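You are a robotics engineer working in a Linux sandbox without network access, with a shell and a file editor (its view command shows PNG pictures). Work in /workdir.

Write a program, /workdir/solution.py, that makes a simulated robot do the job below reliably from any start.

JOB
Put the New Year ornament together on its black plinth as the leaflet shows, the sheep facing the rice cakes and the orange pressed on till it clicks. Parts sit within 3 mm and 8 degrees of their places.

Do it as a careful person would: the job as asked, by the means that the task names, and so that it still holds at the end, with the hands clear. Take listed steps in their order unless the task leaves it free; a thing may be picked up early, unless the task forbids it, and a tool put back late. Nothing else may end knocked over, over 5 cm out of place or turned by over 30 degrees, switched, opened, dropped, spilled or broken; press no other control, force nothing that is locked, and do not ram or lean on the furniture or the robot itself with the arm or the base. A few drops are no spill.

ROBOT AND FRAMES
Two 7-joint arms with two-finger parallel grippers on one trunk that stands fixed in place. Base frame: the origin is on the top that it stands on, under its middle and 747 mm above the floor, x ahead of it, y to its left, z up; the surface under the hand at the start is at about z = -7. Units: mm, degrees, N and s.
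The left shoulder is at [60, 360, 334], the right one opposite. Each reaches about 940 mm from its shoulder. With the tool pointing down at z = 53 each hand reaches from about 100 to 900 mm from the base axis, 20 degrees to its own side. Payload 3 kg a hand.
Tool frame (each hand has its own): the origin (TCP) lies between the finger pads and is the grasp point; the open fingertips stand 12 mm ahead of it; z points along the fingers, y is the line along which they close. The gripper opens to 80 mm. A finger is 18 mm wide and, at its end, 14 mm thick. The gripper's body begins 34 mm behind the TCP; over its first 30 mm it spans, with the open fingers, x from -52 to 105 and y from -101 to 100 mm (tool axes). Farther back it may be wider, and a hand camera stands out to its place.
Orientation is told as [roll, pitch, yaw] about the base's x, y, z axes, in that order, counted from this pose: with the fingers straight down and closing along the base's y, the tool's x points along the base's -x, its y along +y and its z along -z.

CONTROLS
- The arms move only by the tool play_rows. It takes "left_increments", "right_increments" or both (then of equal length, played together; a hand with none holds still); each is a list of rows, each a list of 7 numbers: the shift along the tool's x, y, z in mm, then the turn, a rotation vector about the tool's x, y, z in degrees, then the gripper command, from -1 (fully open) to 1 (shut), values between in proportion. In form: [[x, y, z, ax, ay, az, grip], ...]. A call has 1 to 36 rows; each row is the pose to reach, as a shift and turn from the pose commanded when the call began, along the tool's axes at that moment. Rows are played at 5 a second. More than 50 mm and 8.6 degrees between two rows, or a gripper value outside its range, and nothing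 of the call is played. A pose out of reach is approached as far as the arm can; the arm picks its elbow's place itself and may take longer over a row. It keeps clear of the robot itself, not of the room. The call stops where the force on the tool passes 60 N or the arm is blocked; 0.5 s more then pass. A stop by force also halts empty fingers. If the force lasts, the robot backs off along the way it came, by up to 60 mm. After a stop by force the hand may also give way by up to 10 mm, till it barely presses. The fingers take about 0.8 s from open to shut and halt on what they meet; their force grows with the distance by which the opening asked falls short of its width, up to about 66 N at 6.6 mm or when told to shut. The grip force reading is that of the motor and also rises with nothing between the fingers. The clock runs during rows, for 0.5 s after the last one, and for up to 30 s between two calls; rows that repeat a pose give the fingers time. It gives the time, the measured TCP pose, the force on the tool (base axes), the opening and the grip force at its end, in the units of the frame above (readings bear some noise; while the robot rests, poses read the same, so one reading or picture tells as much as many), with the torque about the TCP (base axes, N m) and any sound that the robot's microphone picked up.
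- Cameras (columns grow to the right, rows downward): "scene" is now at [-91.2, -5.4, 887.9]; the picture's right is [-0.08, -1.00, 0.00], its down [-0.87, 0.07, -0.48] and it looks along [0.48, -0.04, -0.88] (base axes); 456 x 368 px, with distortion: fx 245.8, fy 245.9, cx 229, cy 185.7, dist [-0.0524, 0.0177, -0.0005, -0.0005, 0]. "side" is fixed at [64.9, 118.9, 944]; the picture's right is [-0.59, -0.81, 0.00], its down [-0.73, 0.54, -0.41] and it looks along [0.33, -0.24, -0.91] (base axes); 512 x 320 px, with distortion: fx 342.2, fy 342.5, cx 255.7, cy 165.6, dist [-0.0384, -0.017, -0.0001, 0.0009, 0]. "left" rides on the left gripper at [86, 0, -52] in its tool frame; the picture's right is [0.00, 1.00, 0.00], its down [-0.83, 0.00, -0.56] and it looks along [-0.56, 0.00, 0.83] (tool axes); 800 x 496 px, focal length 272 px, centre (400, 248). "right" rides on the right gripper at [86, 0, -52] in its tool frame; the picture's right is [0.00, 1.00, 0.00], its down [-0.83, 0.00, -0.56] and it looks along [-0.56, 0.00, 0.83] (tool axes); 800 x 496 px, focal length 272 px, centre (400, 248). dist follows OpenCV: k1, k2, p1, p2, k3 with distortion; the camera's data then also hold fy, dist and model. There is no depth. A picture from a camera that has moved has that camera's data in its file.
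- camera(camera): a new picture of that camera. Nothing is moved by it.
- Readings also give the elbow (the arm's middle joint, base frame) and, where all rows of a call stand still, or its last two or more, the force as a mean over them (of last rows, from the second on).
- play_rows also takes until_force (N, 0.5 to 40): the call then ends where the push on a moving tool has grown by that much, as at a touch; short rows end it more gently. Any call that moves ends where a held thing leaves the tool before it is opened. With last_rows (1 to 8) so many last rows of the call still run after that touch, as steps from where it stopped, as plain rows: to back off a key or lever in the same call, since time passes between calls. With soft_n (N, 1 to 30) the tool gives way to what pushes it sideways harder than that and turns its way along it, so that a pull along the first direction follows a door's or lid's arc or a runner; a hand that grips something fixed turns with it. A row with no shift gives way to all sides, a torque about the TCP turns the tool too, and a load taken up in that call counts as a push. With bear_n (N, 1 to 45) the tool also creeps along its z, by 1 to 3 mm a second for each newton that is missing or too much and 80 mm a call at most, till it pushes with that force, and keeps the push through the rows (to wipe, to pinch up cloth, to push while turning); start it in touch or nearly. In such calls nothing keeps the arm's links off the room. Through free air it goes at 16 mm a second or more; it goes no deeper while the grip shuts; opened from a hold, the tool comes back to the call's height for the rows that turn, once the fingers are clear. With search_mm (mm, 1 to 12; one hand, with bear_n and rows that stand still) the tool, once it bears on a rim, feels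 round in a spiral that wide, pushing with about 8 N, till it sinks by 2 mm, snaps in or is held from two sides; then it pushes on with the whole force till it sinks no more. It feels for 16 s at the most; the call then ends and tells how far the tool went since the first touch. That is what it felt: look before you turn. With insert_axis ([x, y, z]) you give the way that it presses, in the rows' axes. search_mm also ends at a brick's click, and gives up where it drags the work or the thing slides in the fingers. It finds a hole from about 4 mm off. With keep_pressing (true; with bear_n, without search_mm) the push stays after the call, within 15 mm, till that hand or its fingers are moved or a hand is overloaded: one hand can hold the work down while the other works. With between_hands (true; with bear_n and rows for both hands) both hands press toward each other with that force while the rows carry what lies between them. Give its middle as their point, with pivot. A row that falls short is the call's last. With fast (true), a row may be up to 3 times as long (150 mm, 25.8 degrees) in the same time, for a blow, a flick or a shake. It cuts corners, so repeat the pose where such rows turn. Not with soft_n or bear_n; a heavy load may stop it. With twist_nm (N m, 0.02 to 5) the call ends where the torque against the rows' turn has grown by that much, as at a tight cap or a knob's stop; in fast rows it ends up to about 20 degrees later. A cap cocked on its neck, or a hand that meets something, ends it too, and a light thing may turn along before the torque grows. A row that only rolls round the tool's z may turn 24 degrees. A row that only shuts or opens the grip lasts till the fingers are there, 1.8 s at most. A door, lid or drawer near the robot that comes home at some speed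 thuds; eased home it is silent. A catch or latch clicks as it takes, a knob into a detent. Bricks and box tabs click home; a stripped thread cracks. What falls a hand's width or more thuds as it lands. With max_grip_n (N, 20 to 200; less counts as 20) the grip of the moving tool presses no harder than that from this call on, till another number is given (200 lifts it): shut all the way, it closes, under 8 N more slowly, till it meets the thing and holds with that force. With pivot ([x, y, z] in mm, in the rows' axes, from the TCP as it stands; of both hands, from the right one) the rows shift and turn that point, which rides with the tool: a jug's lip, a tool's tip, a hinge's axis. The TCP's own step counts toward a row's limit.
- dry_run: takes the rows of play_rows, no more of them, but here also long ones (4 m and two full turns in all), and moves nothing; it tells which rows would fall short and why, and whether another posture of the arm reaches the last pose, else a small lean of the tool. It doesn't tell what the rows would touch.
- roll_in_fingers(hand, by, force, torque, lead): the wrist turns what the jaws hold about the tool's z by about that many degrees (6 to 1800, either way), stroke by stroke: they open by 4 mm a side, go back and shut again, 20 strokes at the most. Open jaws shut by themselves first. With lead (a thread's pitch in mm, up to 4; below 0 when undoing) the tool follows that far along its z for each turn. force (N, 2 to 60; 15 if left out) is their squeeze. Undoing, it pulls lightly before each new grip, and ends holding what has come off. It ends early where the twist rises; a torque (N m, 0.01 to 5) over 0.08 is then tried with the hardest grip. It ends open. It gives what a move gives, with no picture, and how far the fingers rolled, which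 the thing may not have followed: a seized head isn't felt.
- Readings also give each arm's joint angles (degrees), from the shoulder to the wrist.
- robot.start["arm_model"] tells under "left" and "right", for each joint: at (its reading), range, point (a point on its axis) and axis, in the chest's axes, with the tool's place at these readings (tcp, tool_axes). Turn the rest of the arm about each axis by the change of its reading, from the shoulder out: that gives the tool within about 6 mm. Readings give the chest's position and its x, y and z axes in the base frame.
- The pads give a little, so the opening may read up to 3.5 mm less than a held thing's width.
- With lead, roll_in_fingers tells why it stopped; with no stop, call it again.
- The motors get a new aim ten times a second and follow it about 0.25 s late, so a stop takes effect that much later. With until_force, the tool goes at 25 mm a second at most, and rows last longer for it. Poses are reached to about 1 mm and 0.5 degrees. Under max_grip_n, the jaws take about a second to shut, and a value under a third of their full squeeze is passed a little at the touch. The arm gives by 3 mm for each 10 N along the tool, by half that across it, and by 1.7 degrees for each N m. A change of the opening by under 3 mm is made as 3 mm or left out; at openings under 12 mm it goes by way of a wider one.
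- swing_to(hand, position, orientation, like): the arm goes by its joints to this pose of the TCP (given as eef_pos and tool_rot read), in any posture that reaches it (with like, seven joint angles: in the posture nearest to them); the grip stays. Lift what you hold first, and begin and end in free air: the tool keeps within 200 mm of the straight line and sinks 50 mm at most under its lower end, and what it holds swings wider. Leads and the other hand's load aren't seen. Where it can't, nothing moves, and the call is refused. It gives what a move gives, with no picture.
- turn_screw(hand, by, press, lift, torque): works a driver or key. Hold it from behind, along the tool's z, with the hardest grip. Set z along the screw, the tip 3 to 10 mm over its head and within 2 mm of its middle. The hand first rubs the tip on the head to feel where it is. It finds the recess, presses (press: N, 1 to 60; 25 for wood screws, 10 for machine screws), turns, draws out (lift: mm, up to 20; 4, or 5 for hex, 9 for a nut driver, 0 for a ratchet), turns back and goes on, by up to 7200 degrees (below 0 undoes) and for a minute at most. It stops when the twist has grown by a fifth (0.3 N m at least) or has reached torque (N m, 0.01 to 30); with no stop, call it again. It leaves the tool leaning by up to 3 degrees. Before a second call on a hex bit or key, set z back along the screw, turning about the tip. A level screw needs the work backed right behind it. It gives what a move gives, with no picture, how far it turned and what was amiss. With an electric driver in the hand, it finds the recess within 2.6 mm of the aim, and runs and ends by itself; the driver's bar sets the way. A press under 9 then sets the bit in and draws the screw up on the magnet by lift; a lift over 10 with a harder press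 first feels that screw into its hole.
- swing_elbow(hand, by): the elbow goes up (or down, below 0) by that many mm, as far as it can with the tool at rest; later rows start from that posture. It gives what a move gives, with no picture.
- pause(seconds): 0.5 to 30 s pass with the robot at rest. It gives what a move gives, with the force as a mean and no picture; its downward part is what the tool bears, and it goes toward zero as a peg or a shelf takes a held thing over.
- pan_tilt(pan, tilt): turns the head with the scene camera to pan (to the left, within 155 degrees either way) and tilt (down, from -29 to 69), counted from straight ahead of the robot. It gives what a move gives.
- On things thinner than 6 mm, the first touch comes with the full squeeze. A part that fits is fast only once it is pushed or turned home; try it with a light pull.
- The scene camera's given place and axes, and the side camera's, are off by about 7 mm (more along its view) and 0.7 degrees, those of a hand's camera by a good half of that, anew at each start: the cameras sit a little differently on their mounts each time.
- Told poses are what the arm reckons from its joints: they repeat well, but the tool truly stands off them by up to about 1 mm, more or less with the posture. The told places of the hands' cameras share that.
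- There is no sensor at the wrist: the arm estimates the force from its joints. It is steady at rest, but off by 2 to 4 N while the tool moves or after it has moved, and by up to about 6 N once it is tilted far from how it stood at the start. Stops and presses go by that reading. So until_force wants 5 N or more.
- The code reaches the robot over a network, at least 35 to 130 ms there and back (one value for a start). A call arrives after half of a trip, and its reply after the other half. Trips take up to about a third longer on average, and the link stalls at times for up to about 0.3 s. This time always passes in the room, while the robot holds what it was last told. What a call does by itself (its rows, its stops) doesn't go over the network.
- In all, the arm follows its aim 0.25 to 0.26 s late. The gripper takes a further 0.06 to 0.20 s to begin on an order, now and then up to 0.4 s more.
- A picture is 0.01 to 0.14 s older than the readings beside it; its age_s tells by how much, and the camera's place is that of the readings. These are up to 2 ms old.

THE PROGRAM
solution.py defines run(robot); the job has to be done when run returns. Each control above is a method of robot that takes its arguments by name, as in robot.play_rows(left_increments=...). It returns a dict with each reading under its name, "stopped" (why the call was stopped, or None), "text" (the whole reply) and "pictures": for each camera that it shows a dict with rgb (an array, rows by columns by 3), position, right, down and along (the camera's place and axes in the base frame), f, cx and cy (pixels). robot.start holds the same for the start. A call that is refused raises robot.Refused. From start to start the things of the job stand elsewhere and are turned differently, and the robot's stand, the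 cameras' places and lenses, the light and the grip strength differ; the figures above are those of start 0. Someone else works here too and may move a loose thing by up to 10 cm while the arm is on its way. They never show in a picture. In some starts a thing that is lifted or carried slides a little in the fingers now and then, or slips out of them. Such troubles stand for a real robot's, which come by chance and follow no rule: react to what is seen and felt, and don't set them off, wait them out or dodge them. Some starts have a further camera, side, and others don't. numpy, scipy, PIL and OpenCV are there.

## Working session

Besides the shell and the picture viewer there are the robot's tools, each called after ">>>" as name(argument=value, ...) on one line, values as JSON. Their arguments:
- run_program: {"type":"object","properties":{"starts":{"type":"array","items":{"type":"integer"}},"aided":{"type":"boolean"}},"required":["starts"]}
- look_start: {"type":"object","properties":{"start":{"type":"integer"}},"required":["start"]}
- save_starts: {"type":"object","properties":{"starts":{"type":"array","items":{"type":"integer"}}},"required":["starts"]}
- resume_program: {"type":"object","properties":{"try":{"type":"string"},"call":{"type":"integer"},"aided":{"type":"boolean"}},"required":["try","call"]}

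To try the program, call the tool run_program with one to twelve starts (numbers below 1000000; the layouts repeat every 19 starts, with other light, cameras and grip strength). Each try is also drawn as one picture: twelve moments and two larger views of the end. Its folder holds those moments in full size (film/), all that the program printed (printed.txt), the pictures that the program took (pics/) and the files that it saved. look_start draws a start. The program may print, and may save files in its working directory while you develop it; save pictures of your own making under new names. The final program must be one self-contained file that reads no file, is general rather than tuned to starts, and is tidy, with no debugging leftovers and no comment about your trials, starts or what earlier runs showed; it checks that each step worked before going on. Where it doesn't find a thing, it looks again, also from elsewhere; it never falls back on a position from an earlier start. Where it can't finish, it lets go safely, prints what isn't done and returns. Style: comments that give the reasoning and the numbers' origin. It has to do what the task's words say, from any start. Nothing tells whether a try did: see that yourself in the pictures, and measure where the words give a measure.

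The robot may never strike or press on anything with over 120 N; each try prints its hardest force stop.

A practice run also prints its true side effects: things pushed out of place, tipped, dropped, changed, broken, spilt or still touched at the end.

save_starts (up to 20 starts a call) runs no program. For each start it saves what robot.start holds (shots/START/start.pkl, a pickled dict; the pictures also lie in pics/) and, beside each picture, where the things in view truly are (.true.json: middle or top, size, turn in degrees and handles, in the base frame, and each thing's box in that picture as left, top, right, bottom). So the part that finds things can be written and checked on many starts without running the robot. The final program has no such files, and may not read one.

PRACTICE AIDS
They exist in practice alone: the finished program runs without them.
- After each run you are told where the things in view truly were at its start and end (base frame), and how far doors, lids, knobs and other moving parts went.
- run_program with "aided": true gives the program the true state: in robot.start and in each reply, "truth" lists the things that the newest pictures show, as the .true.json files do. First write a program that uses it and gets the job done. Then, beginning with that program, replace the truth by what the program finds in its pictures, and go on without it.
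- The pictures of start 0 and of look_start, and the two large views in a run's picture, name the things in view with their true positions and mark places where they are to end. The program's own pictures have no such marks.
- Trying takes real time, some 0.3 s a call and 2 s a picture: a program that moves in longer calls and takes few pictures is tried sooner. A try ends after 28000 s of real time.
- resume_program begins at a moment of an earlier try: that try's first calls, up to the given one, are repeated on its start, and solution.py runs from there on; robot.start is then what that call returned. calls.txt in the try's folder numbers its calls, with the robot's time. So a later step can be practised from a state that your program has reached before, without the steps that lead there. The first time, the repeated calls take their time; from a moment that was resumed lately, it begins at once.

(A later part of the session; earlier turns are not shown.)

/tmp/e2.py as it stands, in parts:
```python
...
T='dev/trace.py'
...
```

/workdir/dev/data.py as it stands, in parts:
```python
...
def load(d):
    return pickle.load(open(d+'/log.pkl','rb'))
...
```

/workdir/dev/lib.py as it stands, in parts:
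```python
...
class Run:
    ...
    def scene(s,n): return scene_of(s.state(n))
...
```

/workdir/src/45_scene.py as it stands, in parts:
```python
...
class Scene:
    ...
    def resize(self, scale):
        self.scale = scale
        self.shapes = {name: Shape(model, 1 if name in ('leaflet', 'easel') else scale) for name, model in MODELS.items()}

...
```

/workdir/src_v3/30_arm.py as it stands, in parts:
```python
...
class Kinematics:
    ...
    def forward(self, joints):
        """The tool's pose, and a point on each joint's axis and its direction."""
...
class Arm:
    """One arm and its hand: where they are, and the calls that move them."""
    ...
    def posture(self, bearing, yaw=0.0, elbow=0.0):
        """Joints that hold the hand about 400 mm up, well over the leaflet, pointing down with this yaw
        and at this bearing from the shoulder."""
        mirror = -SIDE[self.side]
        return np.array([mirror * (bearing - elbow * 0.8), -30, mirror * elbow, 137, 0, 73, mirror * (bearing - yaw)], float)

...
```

```bash
cd /workdir && export OMP_NUM_THREADS=1 OPENBLAS_NUM_THREADS=1; cat dev/x_dry.py | head -40; cat > /tmp/t.py <<'E'
exec(open('dev/lib.py').read())
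st=pickle.load(open('/workdir/shots/0/start.pkl','rb')); a=Arm(NS(start=st),'left')
for q2,q4 in (-30,137),(-20,137),(-15,132),(-10,130),(-10,137),(0,120):
    j=a.posture(90); j[1],j[3],j[5]=q2,q4,180-q2-q4; T,p,_=a.model.forward(j); print(q2,q4,T[:3,3],'elbow',p[3],'wrist',p[5])
E
python3 /tmp/t.py; python3 - <<'E'
import cv2,glob,numpy as np
ims=[cv2.resize(cv2.imread(glob.glob(f'/workdir/shots/{s}/pics/*scene.png')[0]),(320,258)) for s in range(19)]+[np.zeros((258,320,3),'u1')]
cv2.imwrite('/workdir/v/a.png',np.vstack([np.hstack(ims[k:k+5]) for k in range(0,20,5)]))
E
```

```text
import pickle
def run(robot):
    arms={s:Arm(robot,s) for s in SIDE}; rng=np.random.default_rng(1); log=[]
    for a in arms.values(): a.move(raised(a.pose,370-a.pose[2,3]))
    for a in arms.values(): a.swing(a.posture(50*SIDE[a.side]))
    for a in arms.values():
        s=SIDE[a.side]
        for bearing,elbow in ((-65,0),(-65,30),(-65,-30),(-30,0)):
            a.swing(a.posture(bearing*s,bearing*s,elbow)); 
            for k in range(28):
                b=np.radians(bearing+rng.uniform(-15,15))*s; r=rng.uniform(200,780) if bearing<-40 else rng.uniform(150,330)
                p=np.r_[a.shoulder[:2]+r*np.array([np.cos(b),np.sin(b)]),rng.uniform(20,150)]
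                p[0]=max(p[0],165)
                d=rng.uniform(0,6.3); G=tool_pose(p,bearing*s+rng.uniform(-120,120),rng.choice([0,15,30,45])*np.array([np.cos(d),np.sin(d),0]))
                path=line(a.pose,G)
                o=robot.dry_run(**a.rows(path))
                log.append((a.side,a.joints.copy(),path,{k:v for k,v in o.items() if k!='pictures'}))
        a.swing(a.posture(50*s))
    pickle.dump(log,open('dry.pkl','wb'))
-30 137 [ 60.43 752.71 408.66] elbow [ 60.22 273.47 649.07] wrist [ 60.36 664.78 615.69]
-20 137 [ 60.45 796.98 351.45] elbow [ 60.24 329.48 659.31] wrist [ 60.38 709.05 558.49]
-15 132 [ 60.47 825.44 352.87] elbow [ 60.25 357.94 660.73] wrist [ 60.39 737.51 559.91]
-10 130 [ 60.48 848.11 332.08] elbow [ 60.26 386.41 659.67] wrist [ 60.4  760.18 539.12]
-10 137 [ 60.47 830.64 287.43] elbow [ 60.26 386.41 659.67] wrist [ 60.39 742.71 494.46]
0 120 [ 60.51 904.25 322.54] elbow [ 60.29 442.54 650.13] wrist [ 60.43 816.32 529.58]
```

View /workdir/v/a.png

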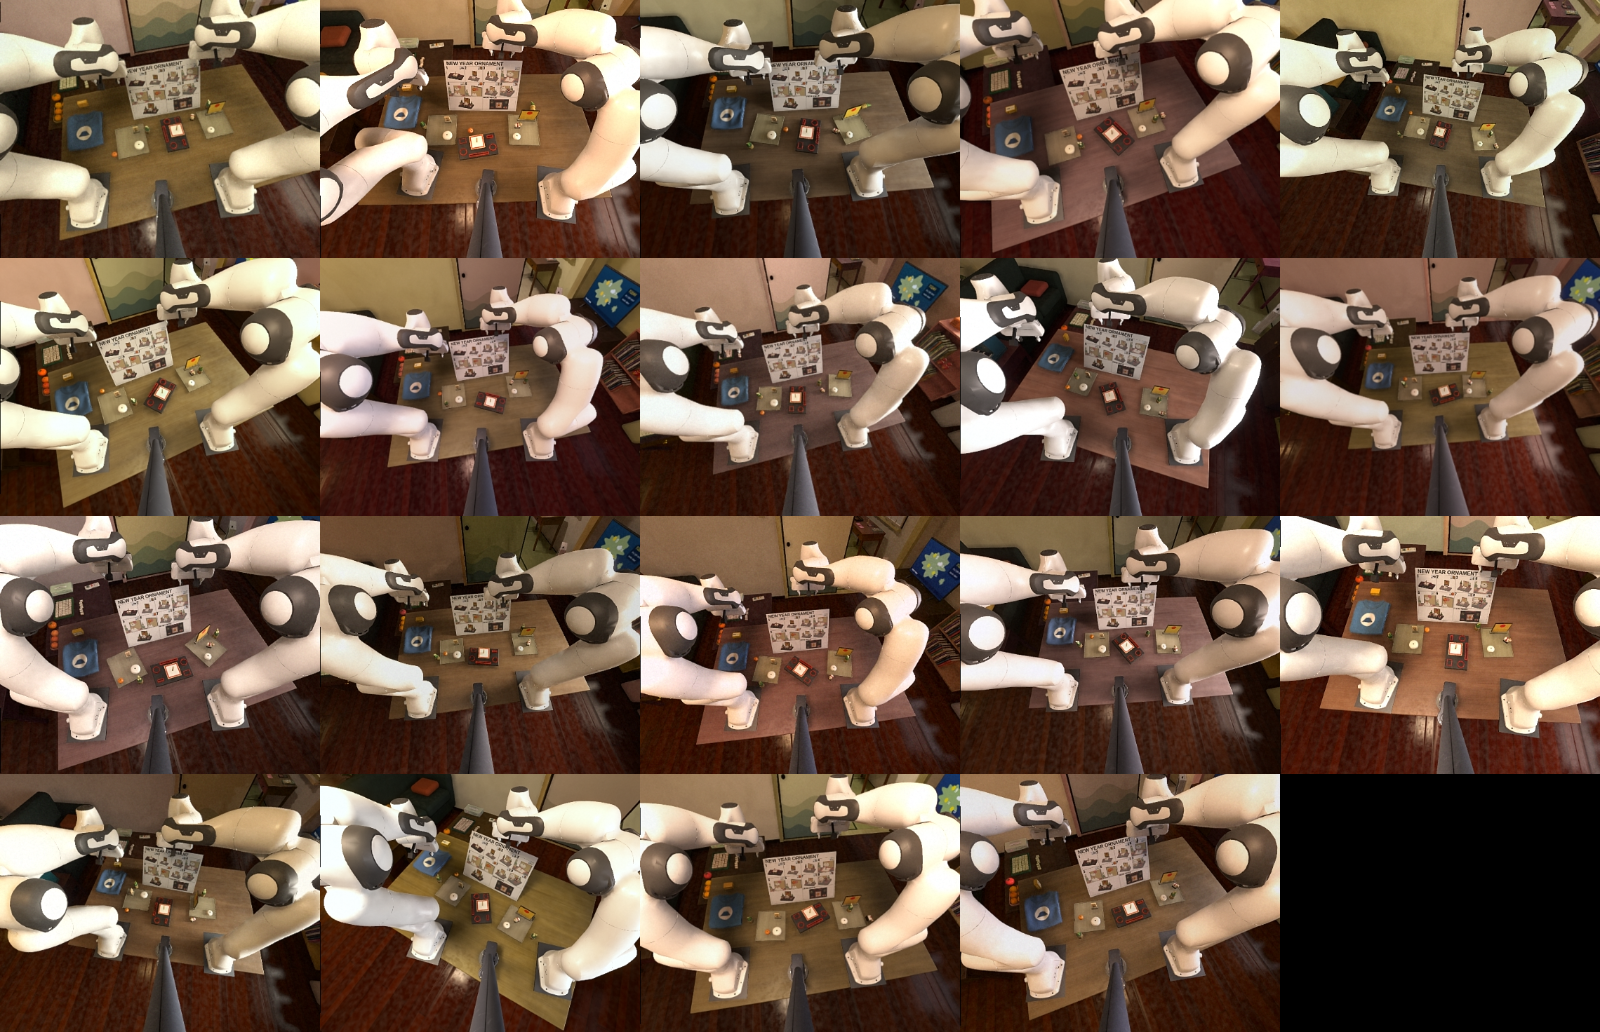

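```bash
cd /workdir && ls && wc -l src/*
```

```text
__pycache__
dev
pics
runs
shots
solution.py
src
src_v1
src_v2
src_v3
start0
trace.txt
v
views
   173 src/10_geometry.py
    93 src/20_kit.py
   267 src/30_arm.py
   297 src/40_vision.py
   174 src/45_scene.py
   228 src/50_plan.py
   574 src/60_job.py
  1806 total
```

```bash
cd /workdir && cat src/50_plan.py
```

```text
# ---------------------------------------------------------------- planning

HOVER = 70.0  # the hand looks at a part from this far back, and leaves it by as much
MOST_LEAN = 65.0

Grip = collections.namedtuple('Grip', 'pose width cost')  # pose: the tool in the part's frame
# A way to fetch a part: the posture to begin in, where the tool grips, the legs to over the part, and the rest of the way.
Pick = collections.namedtuple('Pick', 'arm joints grip tool legs rest')


@functools.lru_cache(None)
def grips(name, shape, scale):
    """The ways to hold a part: both pads meet it well, and the hand's body stays off it. The pads are soft,
    so a part that they meet far from their middles tips over between them, and a small slide loses it."""
    found = []
    for point, yaws, cost in PINCHES[name]:
        for yaw, lean, back in itertools.product(yaws, range(-135, 136, 15), (0, 3, 5, 7, 9, 11)):
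            pose = backed(tool_pose(np.multiply(point, scale), yaw) @ frame(turn=(0, lean, 0)), back)
            points = carry(inv(pose), shape.cloud)
            x, y, z = points.T
            passed, padded = y[(np.abs(x) < 10) & (z < 13)], points[(np.abs(x) < 9) & (-7 < z) & (z < 12)]
            if len(padded) and np.ptp(passed) - np.ptp(padded[:, 1]) < 0.8:
                ends = padded[:, 1].min(), padded[:, 1].max()
                off = max(norm(padded[np.abs(padded[:, 1] - end) < 0.6].mean(0)[::2] - (0, 2.5)) for end in ends)
                pose = pose @ frame((0, sum(ends) / 2, 0))
                if off < 7.5 and HAND.distance(carry(inv(pose), shape.cloud[z < -25])).min(initial=99) > 3:
                    found.append(Grip(pose, np.ptp(ends), cost + 0.025 * off ** 2 + 0.03 * back))
    return found


def lean_cost(tool):
    lean = np.degrees(np.arccos(max(-1, min(1, -tool[2, 2]))))
    return (lean / 40) ** 2 if lean < MOST_LEAN else np.inf


def stretch_cost(arm, tool):
    """An arm works best with its wrist some 480 mm from its shoulder. It hardly folds to under 290, and on its way
    down the wrist passes the shoulder's height."""
    wrist = tool[:3, 3] - 210 * tool[:3, 2] - arm.shoulder
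    return ((norm(wrist) - 480) / 350) ** 2 + max(0, 310 - norm((*wrist[:2], max(wrist[2], 0)))) / 15


class Planner:
    """Finds grips and ways that keep clear of the scene as it is now, leaving out the part in question."""

    def __init__(self, scene, part=None, leeway=0.0):
        self.scene, self.things = scene, scene.others(part)
        self.leeway = leeway  # a plan that is under way may cut its margins by this much
        easel = [Thing('easel', scene.shapes['easel'], scene.leaflet.pose)] if scene.leaflet else []
        # The screen has play in its slot, and may lean either way.
        leaning = [t.at(t.pose @ frame(turn=(lean, 0, 0))) for t in self.things if t.name == 'screen' for lean in (-3, 3)]
        self.room = Room(scene.table, [carry(t.pose, t.shape.cloud) for t in self.things + easel + leaning])
        self.top = max((carry(t.pose, t.shape.corners)[:, 2].max() - scene.table for t in self.things), default=0)

    def stance_cost(self, tool, gap, part, depth=0.0):
        """How bad it is to stand there round a part, to get away along the fingers or straight up out of a
        socket that deep, and to see the part or the socket's rim from there."""
        floor, body, fingers = part.bottom, np.inf, np.inf
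        if fingertips(tool, gap) < floor + 1 - self.leeway:
            return np.inf
        for pose in [backed(tool, way) for way in (0, 12, 35, HOVER)] + [raised(tool, (depth + 30) * k) for k in (0.3, 0.6, 1)]:
            body, fingers = np.minimum((body, fingers), self.room.hand_clearance(pose, gap, floor))
            if body < 2 - self.leeway or fingers < 1.2 - self.leeway:
                return np.inf
        eye, target = carry(raised(tool, 15), CAMERA), part.pose[:3, 3] + depth * UP if depth else part.middle
        hidden = any(thing.cast(eye, (target - eye)[None])[0][0] < 0.8 for thing in self.things)
        return (max(0, 15 - body) / 9) ** 2 + (max(0, 7 - fingers) / 4) ** 2 + hidden

    def clear(self, poses, gap, held, margin):
        for pose in poses:
            if min(self.room.hand_clearance(pose, gap)) < margin - self.leeway:
                return False
            if held and self.room.part_clearance(pose @ held.pose, held.shape) < min(margin, 15) - self.leeway:
                return False
        return True

    def reach(self, arm, joints, poses):
        """The joints at the end of a path, if the arm can follow it with its links clear."""
        track = arm.model.follow(joints, poses, 4 - 2 * self.leeway)
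        if track is not None and all(self.room.arm_clearance(arm, q, pose) > 5 - 3 * self.leeway
                                     for q, pose in zip(track[::-2], poses[::-2])):
            return track[-1] if track else joints

    def route(self, arm, joints, start, goal, gap, held=None, lowest=0):
        """Up, across and down again: the three legs and the joints at their end, or None. Things may have been
        moved, so it crosses over the tallest of them. It may bow forward, as the arm can't fold tightly
        enough to pass close by its shoulder."""
        hang = max(12, goal[2, 3] - carry(goal @ held.pose, held.shape.corners)[:, 2].min()) if held else 12
        level = max(min(start[2, 3], goal[2, 3]), self.scene.table + max(lowest, self.top + hang + 12))
        for extra, bow in itertools.product((0, 360, -360), (0, 70, 140)):
            if abs(wrap(unfold(goal)[3] - unfold(start)[3]) + extra) > 320 or bow > norm(goal[:2, 3] - start[:2, 3]) / 2:
                continue
            for height in np.arange(level, max(level, 400) + 1, 35):
                a, b = (raised(pose, max(0, height - pose[2, 3])) for pose in (start, goal))
                across = line(a, b, extra, 20, bow)
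                if self.clear(across[2:-2], gap, held, 22) and self.clear(across[:2] + across[-2:] + line(b, goal, step=20), gap, held, 2):
                    legs = [line(start, a), line(a, b, extra, bow=bow), line(b, goal)]
                    legs = [[] if np.allclose(leg[-1], begin) else leg for leg, begin in zip(legs, (start, a, b))]
                    end = self.reach(arm, joints, sum(legs, []))
                    if end is not None:
                        return legs, end
                    break

    def postures(self, arm, tool):
        """Postures high over the table from which the arm may come down to that pose."""
        x, y, _ = backed(tool, 150)[:3, 3] - arm.shoulder
        bearing = np.clip(np.degrees(np.arctan2(y, x)), -75, 75)
        for elbow, turns in itertools.product((0, 30, -30), (0, 360, -360)):
            joints = arm.posture(bearing, unfold(tool)[3] + turns, elbow)
            if arm.model.limits[0, 6] + 10 < joints[6] < arm.model.limits[1, 6] - 10:
                yield joints

    def placings(self, arm, part, grip, goals, depth):
        """The best few goals to which that arm can take a part in that grip, with their costs, best first."""
        def rated():
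            rough = [(cost + lean_cost(goal @ grip.pose) + stretch_cost(arm, goal @ grip.pose), goal) for cost, goal in goals]
            for cost, goal in sorted((option for option in rough if option[0] < np.inf), key=lambda option: option[0]):
                cost += self.stance_cost(goal @ grip.pose, grip.width + RELEASE, part.at(goal), depth)
                if cost < np.inf:
                    yield cost, goal

        return sorted(itertools.islice(rated(), 16), key=lambda option: option[0])

    def carries(self, arm, joints, start, part, grip, options, depth):
        """Ways to get the part from start to those goals, best first: each goal, the legs to over it, and the
        legs down to it and away."""
        def effort(option):
            return option[0] + abs(wrap(unfold(option[1] @ grip.pose)[3] - unfold(start)[3])) / 400

        for _, goal in sorted(options, key=effort)[:8]:
            tool = goal @ grip.pose
            over = raised(tool, depth + 25)
            way = self.route(arm, joints, start, over, grip.width, part.at(inv(grip.pose)))
            rest = [line(over, tool), line(tool, backed(tool, HOVER))]
            if way and self.reach(arm, way[1], sum(rest, [])) is not None:
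                yield goal, way[0], rest

    def picks(self, arms, part, goals, depth, shunned=(), patience=200):
        """Arms, postures and grips that take the part to one of the goals, best first.
        Candidates are rated by their leans at first, and fully only when they come to the top."""
        ways = grips(part.name, part.shape, self.scene.scale) if goals else []
        placings = functools.lru_cache(None)(lambda arm, k: self.placings(arm, part, ways[k], goals, depth))
        queue, count, poses = [], itertools.count(), turned(part.name, part.pose)
        for (k, grip), arm in itertools.product(enumerate(ways), arms):
            tools = [tool for tool in poses @ grip.pose if lean_cost(tool) < np.inf]
            least = tools and min(cost + lean_cost(goal @ grip.pose) + stretch_cost(arm, goal @ grip.pose) for cost, goal in goals)
            queue += [(grip.cost + least + lean_cost(tool) + stretch_cost(arm, tool), next(count), least, 0, k, arm, tool)
                      for tool in tools if least < np.inf]
        heapq.heapify(queue)
        failed = list(shunned) * 2
        while queue and len(failed) < 2 * len(shunned) + patience:
            cost, _, assumed, counted, k, arm, tool = heapq.heappop(queue)
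            # What is like a failed try comes later.
            cost += sum(other is arm and np.trace(pose[:3, :3].T @ tool[:3, :3]) > 2.5 for other, pose in failed[counted:])
            if assumed is not None:
                cost += self.stance_cost(tool, min(ways[k].width + SPARE, OPEN), part)
                cost += placings(arm, k)[0][0] - assumed if cost < np.inf and placings(arm, k) else np.inf
            if cost == np.inf:
                continue
            if queue and cost > queue[0][0]:
                heapq.heappush(queue, (cost, next(count), None, len(failed), k, arm, tool))
                continue
            failed.append((arm, tool))
            hover, lifted = backed(tool, HOVER), self.scene.lifted(tool, part)
            down_and_up = [line(hover, tool), line(tool, lifted)]
            for joints in self.postures(arm, tool):
                way = self.route(arm, joints, arm.model.forward(joints)[0], hover, ways[k].width + SPARE)
                end = self.reach(arm, way[1], sum(down_and_up, [])) if way else None
                onward = end is not None and next(self.carries(arm, end, lifted, part, ways[k], placings(arm, k), depth), None)
                if onward:
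                    yield Pick(arm, joints, ways[k], tool, way[0], down_and_up + onward[1] + onward[2])
                    break

    def spots(self, part):
        """The most open places to set a part down, with their costs: flat ones on the trays, and on the table
        between the job's own things, where nothing foreign lies."""
        scene, reach = self.scene, 0.8 * part.shape.radius + 8
        known = [carry(t.pose, t.shape.corners)[:, :2] for t in self.things]
        hull = ConvexHull(np.vstack(known + [carry(scene.leaflet.pose, [(-150, -98, 0), (150, -98, 0)])[:, :2]])).equations
        spots = np.mgrid[200:620:12, -500:500:12].reshape(2, -1).T
        heights = self.room.points[:, 2] - scene.table
        rims, standing = (cKDTree(self.room.points[heights > least, :2]).query(spots)[0] for least in (FLOOR + 2, 26))
        costs = (np.maximum(130 - standing, 0) / 80) ** 2 + (norm(spots - (420, 0), axis=1) / 450) ** 2
        costs[(rims < reach) | ((spots @ hull[:, :2].T + hull[:, 2]).max(1) > -reach)] = np.inf
        for _ in range(6):
            if costs.min() < np.inf:
                yield costs.min(), spots[costs.argmin()]
                costs[norm(spots - spots[costs.argmin()], axis=1) < 70] = np.inf

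    def stations(self, part, turns):
        """Goals for setting a part down for a while, in any of these attitudes."""
        return [(cost, self.scene.grounded(part.at(frame((*(spot - part.at(turn).middle[:2]), 0)) @ turn)).pose)
                for cost, spot in self.spots(part) for turn in turns]

    def waypoints(self, part, seat):
        """Lists of goals that bring a part nearer to how it is to stand at its seat, the most helpful first."""
        scene, yaws = self.scene, [spin(heading(seat) + a) for a in range(0, 360, 60)]
        now = part.pose.copy()
        now[:3, 3] = 0
        if part.name in RACKS:  # these can't stand by themselves
            yield [(0, scene.racked(tray).pose @ spin(a)) for tray in scene.trays if tray.name == part.name + ' tray' for a in (0, 180)]
        else:
            for rest in (frame(turn=turn) for turn in RESTS[part.name]):
                if rest[2, 2] > min(now[2, 2] + 0.2, 0.99):
                    yield self.stations(part, [yaw @ rest for yaw in yaws])
        if now[2, 2] < 0.9:
            yield self.stations(part, [yaw @ now for yaw in yaws])

    def detours(self, arms, part, step):
        """For a part that no grip takes straight to its seat: what to move first, and to which goals. Best
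        are those from which the seat can be reached. If the part is boxed in, a neighbour has to go."""
        scene, doubtful = self.scene, []

        def onward(goal):
            return any(self.picks(arms, part.at(goal), scene.goals(step), step.depth * scene.scale, patience=4))

        for goals in self.waypoints(part, scene.seat(step)):
            goals = [(cost, goal) for cost, goal in goals if max(apart(goal, part.pose)) > 30]
            if any(self.picks(arms, part, goals, RACK_DEPTH, patience=100)):
                yield part, [(cost, goal) for cost, goal in goals if onward(goal)]
                doubtful.append((part, goals))
        yield from doubtful
        for other in sorted(scene.loose, key=lambda other: norm(other.middle - part.middle))[1:4]:
            if norm(other.middle - part.middle) < 150:
                yield other, [(cost, goal) for cost, goal in next(Planner(scene, other).waypoints(other, other.pose))
                              if norm(other.at(goal).middle - part.middle) > 150]
```

```bash
cd /workdir && cat src/10_geometry.py src/20_kit.py
```

```text
import collections
import functools
import heapq
import itertools
import re

import cv2
import numpy as np
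from scipy.spatial import ConvexHull, cKDTree
from scipy.spatial.transform import Rotation


# ---------------------------------------------------------------- geometry
# A pose is a 4 x 4 matrix; lengths are in mm and angles in degrees.

def frame(shift=(0, 0, 0), turn=(0, 0, 0)):
    """The pose with this origin and this rotation vector."""
    pose = np.eye(4)
    pose[:3, :3] = Rotation.from_rotvec(turn, degrees=True).as_matrix()
    pose[:3, 3] = shift
    return pose


def spin(angle):
    return frame(turn=(0, 0, angle))


def raised(pose, height):
    return frame((0, 0, height)) @ pose


def backed(pose, way):
    """A tool's pose drawn back along its fingers."""
    return pose @ frame((0, 0, -way))


def carry(pose, points):
    return np.asarray(points, float) @ pose[:3, :3].T + pose[:3, 3]


def turn_of(pose):
    return Rotation.from_matrix(pose[:3, :3]).as_rotvec(degrees=True)


def heading(pose):
    return np.degrees(np.arctan2(pose[1, 0], pose[0, 0]))


def angle_between(a, b):
    return np.degrees(np.arctan2(np.linalg.norm(np.cross(a, b)), np.dot(a, b)))


def turn_between(a, b):
    """The shortest rotation vector that takes direction a to direction b."""
    axis = np.cross(a, b)
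    return axis / max(norm(axis), 1e-9) * angle_between(a, b)


def apart(a, b):
    """How many mm and how many degrees lie between two poses."""
    return norm(a[:3, 3] - b[:3, 3]), norm(turn_of(inv(a) @ b))


def wrap(angle):
    return (angle + 180) % 360 - 180


inv, norm = np.linalg.inv, np.linalg.norm
UP = np.array([0., 0., 1.])
DOWN = np.diag([-1., 1., -1., 1.])  # the tool's axes at roll = pitch = yaw = 0


def box(x, y, z):
    """Corners of a box; each side is a (from, to) pair, or one number for that much either way."""
    return np.array(list(itertools.product(*[(-a, a) if np.isscalar(a) else a for a in (x, y, z)])), float)


def lathe(profile, at=(0, 0), sides=24):
    """Points of the solid that a list of (radius, height) sweeps round an upright axis."""
    a = np.arange(sides) * 2 * np.pi / sides
    return np.vstack([np.c_[at[0] + r * np.cos(a), at[1] + r * np.sin(a), np.full(sides, z)] for r, z in profile])


def lump(centre, radii, power):
    """Points of a rounded box: a ball at power 1, boxier towards 0."""
    ball = lathe([(np.cos(a), np.sin(a)) for a in np.radians([-75, -45, -15, 15, 45, 75])], sides=12)
    ball = carry(spin(15), ball)
    return centre + radii * np.sign(ball) * np.abs(ball) ** power


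def walls(at, inner, thick, z):
    """The four walls round a rectangular opening with these half sizes."""
    (a, b), shift = inner, (*at, 0)
    return [p + shift for s in (-1, 1) for p in (box(a + thick, (s * b, s * (b + thick)), z),
                                                 box((s * a, s * (a + thick)), b, z))]


def ring(at, inner, outer, z, sides=24):
    points = lathe([(r, h) for r in (inner, outer) for h in z], at, sides).reshape(4, sides, 3)
    return [points[:, [k - 1, k]].reshape(-1, 3) for k in range(sides)]


# The range of each paint in three measures that light and camera change little: the logarithms of
# red / green, of green / blue, and of the brightness against the picture's white.
PAINTS = {'any': ((-9, 0.15, 9), (-9, 0.25, 9), (-9, -0.5, 9)),  # least, typical, most; typical is a table top
          'red': ((0.55, 1.0, 9), (-9, 0.15, 0.55), (-9, -0.7, 9)),
          'orange': ((0.33, 0.5, 0.85), (0.48, 0.9, 9), (-1.0, -0.2, 9)),
          'gold': ((0.03, 0.2, 0.33), (0.45, 0.7, 9), (-0.9, -0.25, 9)),
          'green': ((-9, -0.2, -0.09), (0.3, 0.7, 9), (-9, -0.7, 9)),
          'pine': ((-9, -0.15, -0.05), (0.1, 0.35, 9), (-9, -0.95, -0.3)),
          'cream': ((-0.12, 0.02, 0.15), (0.12, 0.25, 0.45), (-0.25, 0.15, 9)),
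          'white': ((-0.15, 0, 0.1), (-0.15, 0.04, 0.17), (-0.05, 0.15, 9)),
          'paper': ((-0.15, 0, 0.1), (-0.15, 0.04, 0.14), (-0.6, 0, 9)),
          'black': ((-0.05, 0.1, 0.22), (-0.1, 0.08, 0.3), (-9, -1.15, -0.75)),
          'gloss': ((-0.15, 0.1, 0.22), (-0.15, 0.15, 0.3), (-9, -0.5, 9)),  # black lacquer that may mirror a lamp
          'dark': ((-9, 0.1, 9), (-9, 0.2, 9), (-9, -1.2, -0.6)),
          'hole': ((0.2, 0.7, 9), (-9, 0.4, 9), (-9, -1.4, -0.7)),
          'wood': ((0.04, 0.15, 0.3), (0.13, 0.3, 0.65), (-1.2, -0.3, 0.35)),
          'grey': ((0, 0.08, 0.16), (0.08, 0.18, 0.32), (-1.1, -0.4, 0.1))}


class Shape:
    """A solid made of painted convex pieces; it serves both for seeing and for keeping clear."""

    def __init__(self, pieces, scale=1.0):
        self.paints = np.array([list(PAINTS).index(paint) for paint, _ in pieces])
        self.pieces = [np.asarray(points, float) * scale for _, points in pieces]
        planes, edges, triangles = [], [], []
        for k, points in enumerate(self.pieces):
            hull = ConvexHull(points)
            faces = hull.equations
            planes.append(faces[np.unique(faces.round(4), axis=0, return_index=True)[1]])
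            triangles.append(points[hull.simplices])
            for corner in range(3):
                other = hull.neighbors[:, corner]
                real = (other > np.arange(len(faces))) & ((faces[:, :3] * faces[other, :3]).sum(1) < 1 - 1e-6)
                ends = points[np.delete(hull.simplices[real], corner, 1)].reshape(-1, 6)
                edges.append(np.c_[ends, faces[real], faces[other[real]], np.full(len(ends), k)])
        self.first = np.cumsum([0] + [len(p) for p in planes[:-1]])
        self.planes = np.vstack(planes).astype(np.float32)
        self.edges = np.vstack(edges)  # two ends, the two planes that meet there, the piece
        self.triangles = np.vstack(triangles)
        self.corners = np.unique(self.triangles.reshape(-1, 3), axis=0)
        self.middle = (self.corners.min(0) + self.corners.max(0)) / 2
        self.radius = norm(self.corners - self.middle, axis=1).max()

    def distance(self, points):
        """Signed distance of points from the solid (a little too small off its corners)."""
        heights = self.planes[:, :3] @ points.T.astype(np.float32) + self.planes[:, 3:]
        return np.min([piece.max(0) for piece in np.split(heights, self.first[1:])], 0)

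    def cast(self, origin, rays):
        """For each ray, how many of its lengths away it meets the solid (or inf), the piece and the face."""
        slope = rays.astype(np.float32) @ self.planes[:, :3].T
        slope[slope == 0] = 1e-9
        reach = -(self.planes[:, :3] @ origin.astype(np.float32) + self.planes[:, 3]) / slope
        inward = np.where(slope < 0, reach, 0)
        enter = np.maximum.reduceat(inward, self.first, axis=1)
        leave = np.minimum.reduceat(np.where(slope > 0, reach, np.inf), self.first, axis=1)
        enter[(enter >= leave) | (enter <= 0)] = np.inf
        nearest = enter.min(1)
        return nearest, enter.argmin(1), (inward == nearest[:, None]).argmax(1)

    def cloud(self):
        """Points all over the surface, the closer together the smaller the thing."""
        points, spacing = [], np.clip(self.radius / 30, 1.2, 12)
        for a, b, c in self.triangles:
            n = int(max(norm(a - b), norm(b - c), norm(c - a)) / spacing * 1.5) + 1
            i, j = np.triu_indices(n + 1)
            points.append(a + np.outer(i / n, b - a) + np.outer(1 - j / n, c - a))
        points = np.vstack(points)
        return points[np.unique(np.round(points / spacing), axis=0, return_index=True)[1]]


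# ---------------------------------------------------------------- the kit
# Sizes are those of the kit at full size, measured in pictures from many sides; all its parts share one
# scale, which is measured at each start. A model stands on z = 0 with its front to -y, as in the leaflet.

def cane(x, y, height):
    """A bamboo cane and its slanted cut, which faces the front."""
    stem, cut = lathe([(5.2, 30), (5.2, height)], (x, y), 12), lathe([(4.2, height - 1), (4.2, height + 0.1)], (x, y), 12)
    for points in stem[12:], cut:
        points[:, 2] += 1.28 * (points[:, 1] - y)
    return [('green', stem), ('cream', cut)]


def cake(radius, height):
    profile = [(radius - 4, 0), (radius, 5), (radius, height - 8), (radius - 3.5, height - 2.6), (radius * 0.44, height)]
    return [('white', lathe(profile, sides=32)), ('dark', lathe([(4.2, -0.05), (4.2, height + 0.05)], sides=16))]


def board(half, height):
    """A board 6 mm thick, chamfered at its foot."""
    return np.vstack([box(half, 3, (1.8, height)), box(half - 1.8, 1.2, (0, 1.8))])


def disc(profile, at):
    """A lathed piece whose axis runs from front to back."""
    return lathe(profile, sides=16)[:, [0, 2, 1]] + at


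def painted(paint, pieces):
    return [(paint, piece) for piece in pieces]


SLAB, STAND, PEG = 20, 52, 104  # heights of the plinth's top, of its offering stand and of the peg
FLOOR = 6  # and of a tray's floor
MODELS = {
    'plinth': [('black', box(108.7, 64, (0, SLAB))),
               *painted('red', walls((0, 54), (50.3, 3.3), 4.15, (SLAB, 31.8))),
               *painted('red', ring((-83, 26), 16.25, 19.75, (SLAB, 29)) + ring((83, 26), 16.25, 19.75, (SLAB, 29))),
               *painted('red', walls((-78, -40), (14.2, 3.3), 4.15, (SLAB, 31.8))),
               *painted('red', walls((78, -40), (16.3, 11.3), 3.15, (SLAB, 26.8))),
               *[(paint, box(half, (-12 - half, -12 + half), z)) for paint, half, z in (
                   ('wood', 24, (SLAB, 48.4)), ('wood', 39.2, (48.4, STAND - 0.1)), ('red', 35.85, (50, STAND)),
                   ('white', 31.1, (50, STAND + 0.1)))],
               ('wood', lathe([(3.95, STAND), (3.95, PEG - 1.5), (2.9, PEG)], (0, -12), 16))],
    'screen': [('black', board(50, 114.9)), ('gloss', box(50, 3, (114.9, 115))), ('gold', box(47.2, 3.05, (3, 112))),
               ('red', disc([(16.2, -3.1), (16.2, 3.1)], (0, 0, 90.5)))],
    'bamboo': [('wood', lathe([(16, 0), (16, 34)])), ('pine', lathe([(15.2, 34), (15.6, 36), (9, 41)])),
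               *[('dark', lathe([(16.2, z - 0.6), (16.2, z + 0.6)])) for z in (14.5, 26.5)],
               *cane(0, 6, 73.8), *cane(-5.2, -3, 59.9), *cane(5.2, -3, 59.9)],
    'large cake': cake(28, 23),
    'small cake': cake(22, 19),
    'orange': [('orange', lathe([(10, 0), (15, 6), (15, 16.2), (7.7, 24)])),
               ('pine', lathe([(3, 23), (3, 24.5)], sides=12)), ('hole', lathe([(4.1, -0.05), (4.1, 1)], sides=12))],
    'sign': [('wood', board(14, 64))],
    'sheep': [('black', box(15.7, 10.7, (0, 8))), ('white', lump((1.2, 0, 20.7), (16.7, 11.3, 11.1), 0.49)),
              ('wood', lump((-16.4, 0, 31.8), (8.2, 7.2, 7.9), 0.6)), ('red', lump((1.3, 0, 25.1), (3.7, 10.6, 6.9), 0.13)),
              *[('gold', disc([(4.2, -1.5), (5.2, 0), (4.2, 1.5)], (-12, y, 35.2))) for y in (-8.5, 8.5)]],
    'tray': painted('grey', [box(86, 96, (0, FLOOR)), *walls((0, 0), (86, 96), 4, (0, 11))]),
    # The leaflet is an A3 sheet on an easel, of the same size with any kit.
    'leaflet': [('paper', np.array([[x, y, z] for x in (-210, 210) for y, z in ((-96, 5), (-94, 5), (52, 263), (54, 263))]))],
    'easel': [('paper', np.array([[x, y, z] for x in (-210, 210) for y, z in ((-98, 0), (-98, 7), (50, 266), (56, 266), (96, 0))]))]}
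RACKS = {'screen': (20, 65, FLOOR), 'sign': (40, 50, FLOOR)}  # where on their trays these two stand
RACK_DEPTH = 18
for part, half in ('screen', 51), ('sign', 15):
    MODELS[part + ' tray'] = MODELS['tray'] + painted('grey', walls(RACKS[part][:2], (half, 3.8), 4.3, (FLOOR, FLOOR + RACK_DEPTH)))

# The ways that a loose part can lie, as rotation vectors; the first is upright.
ON_SIDE = [(0, 90, 0), (0, -90, 0), (90, 0, 0), (-90, 0, 0)]
RESTS = {'screen': [(0, 0, 0), (90, 0, 0)], 'sign': [(0, 0, 0), (90, 0, 0)],
         'large cake': [(0, tilt, 0) for tilt in (0, 90, 180)], 'small cake': [(0, tilt, 0) for tilt in (0, 90, 180)],
         'orange': [(0, tilt, 0) for tilt in (0, 50, 90, 137, 180)],  # the flats of its profile
         'bamboo': [(0, 0, 0), *ON_SIDE],
         'sheep': [(0, 0, 0), *ON_SIDE, (0, 165, 0)]}
ROUND = ('large cake', 'small cake', 'orange')
# Poses that a part may be mistaken for: a bamboo's three canes look much alike, and so do a round part's two ends.
TWINS = {'bamboo': [spin(a) for a in range(30, 360, 30)],
         **{name: [frame((0, 0, 2 * waist), (180, 0, 0))] for name, waist in zip(ROUND, (11, 9, 11.6))}}

# The leaflet's steps: the part, its seat on the plinth, and how far over the seat its socket or the peg begins.
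Step = collections.namedtuple('Step', 'name seat depth')
STEPS = [Step('screen', (0, 54, SLAB), 12), Step('bamboo', (-83, 26, SLAB), 9), Step('bamboo', (83, 26, SLAB), 9),
         Step('large cake', (0, -12, STAND), PEG - STAND), Step('small cake', (0, -12, 75), PEG - 75),
         Step('orange', (0, -12, 94), PEG - 94), Step('sign', (-78, -40, SLAB), 12), Step('sheep', (78, -40, SLAB), 7)]

# Where a part may be pinched: a point between the pads, the yaws of the hand (0 closes from front to back),
# and a cost for a hold that is less sure. The pads always meet a part squarely, or they would squeeze it out.
PINCHES = {'screen': [((0, 0, 88), (0, 180), 0), ((0, 0, 98), (0, 180), 0.6)],
           'sign': [((0, 0, 53), (0, 180), 0), ((0, 0, 53), (90, 270), 0.5)],
           'bamboo': [((0, 0, 52), (60, 90, 120, 240, 270, 300), 0), ((0, 0, 52), (30, 150, 210, 330), 0.3),
                      ((0, 0, 52), (0, 180), 1), ((0, 0, 24), range(0, 360, 15), 0.1)],
           'large cake': [((0, 0, 11), [0], 0)], 'small cake': [((0, 0, 9), [0], 0)], 'orange': [((0, 0, 12), [0], 0)],
           'sheep': [((2, 0, 23), (0, 180), 0), ((0, 0, 27), (90, 270), 0.5)]}
```

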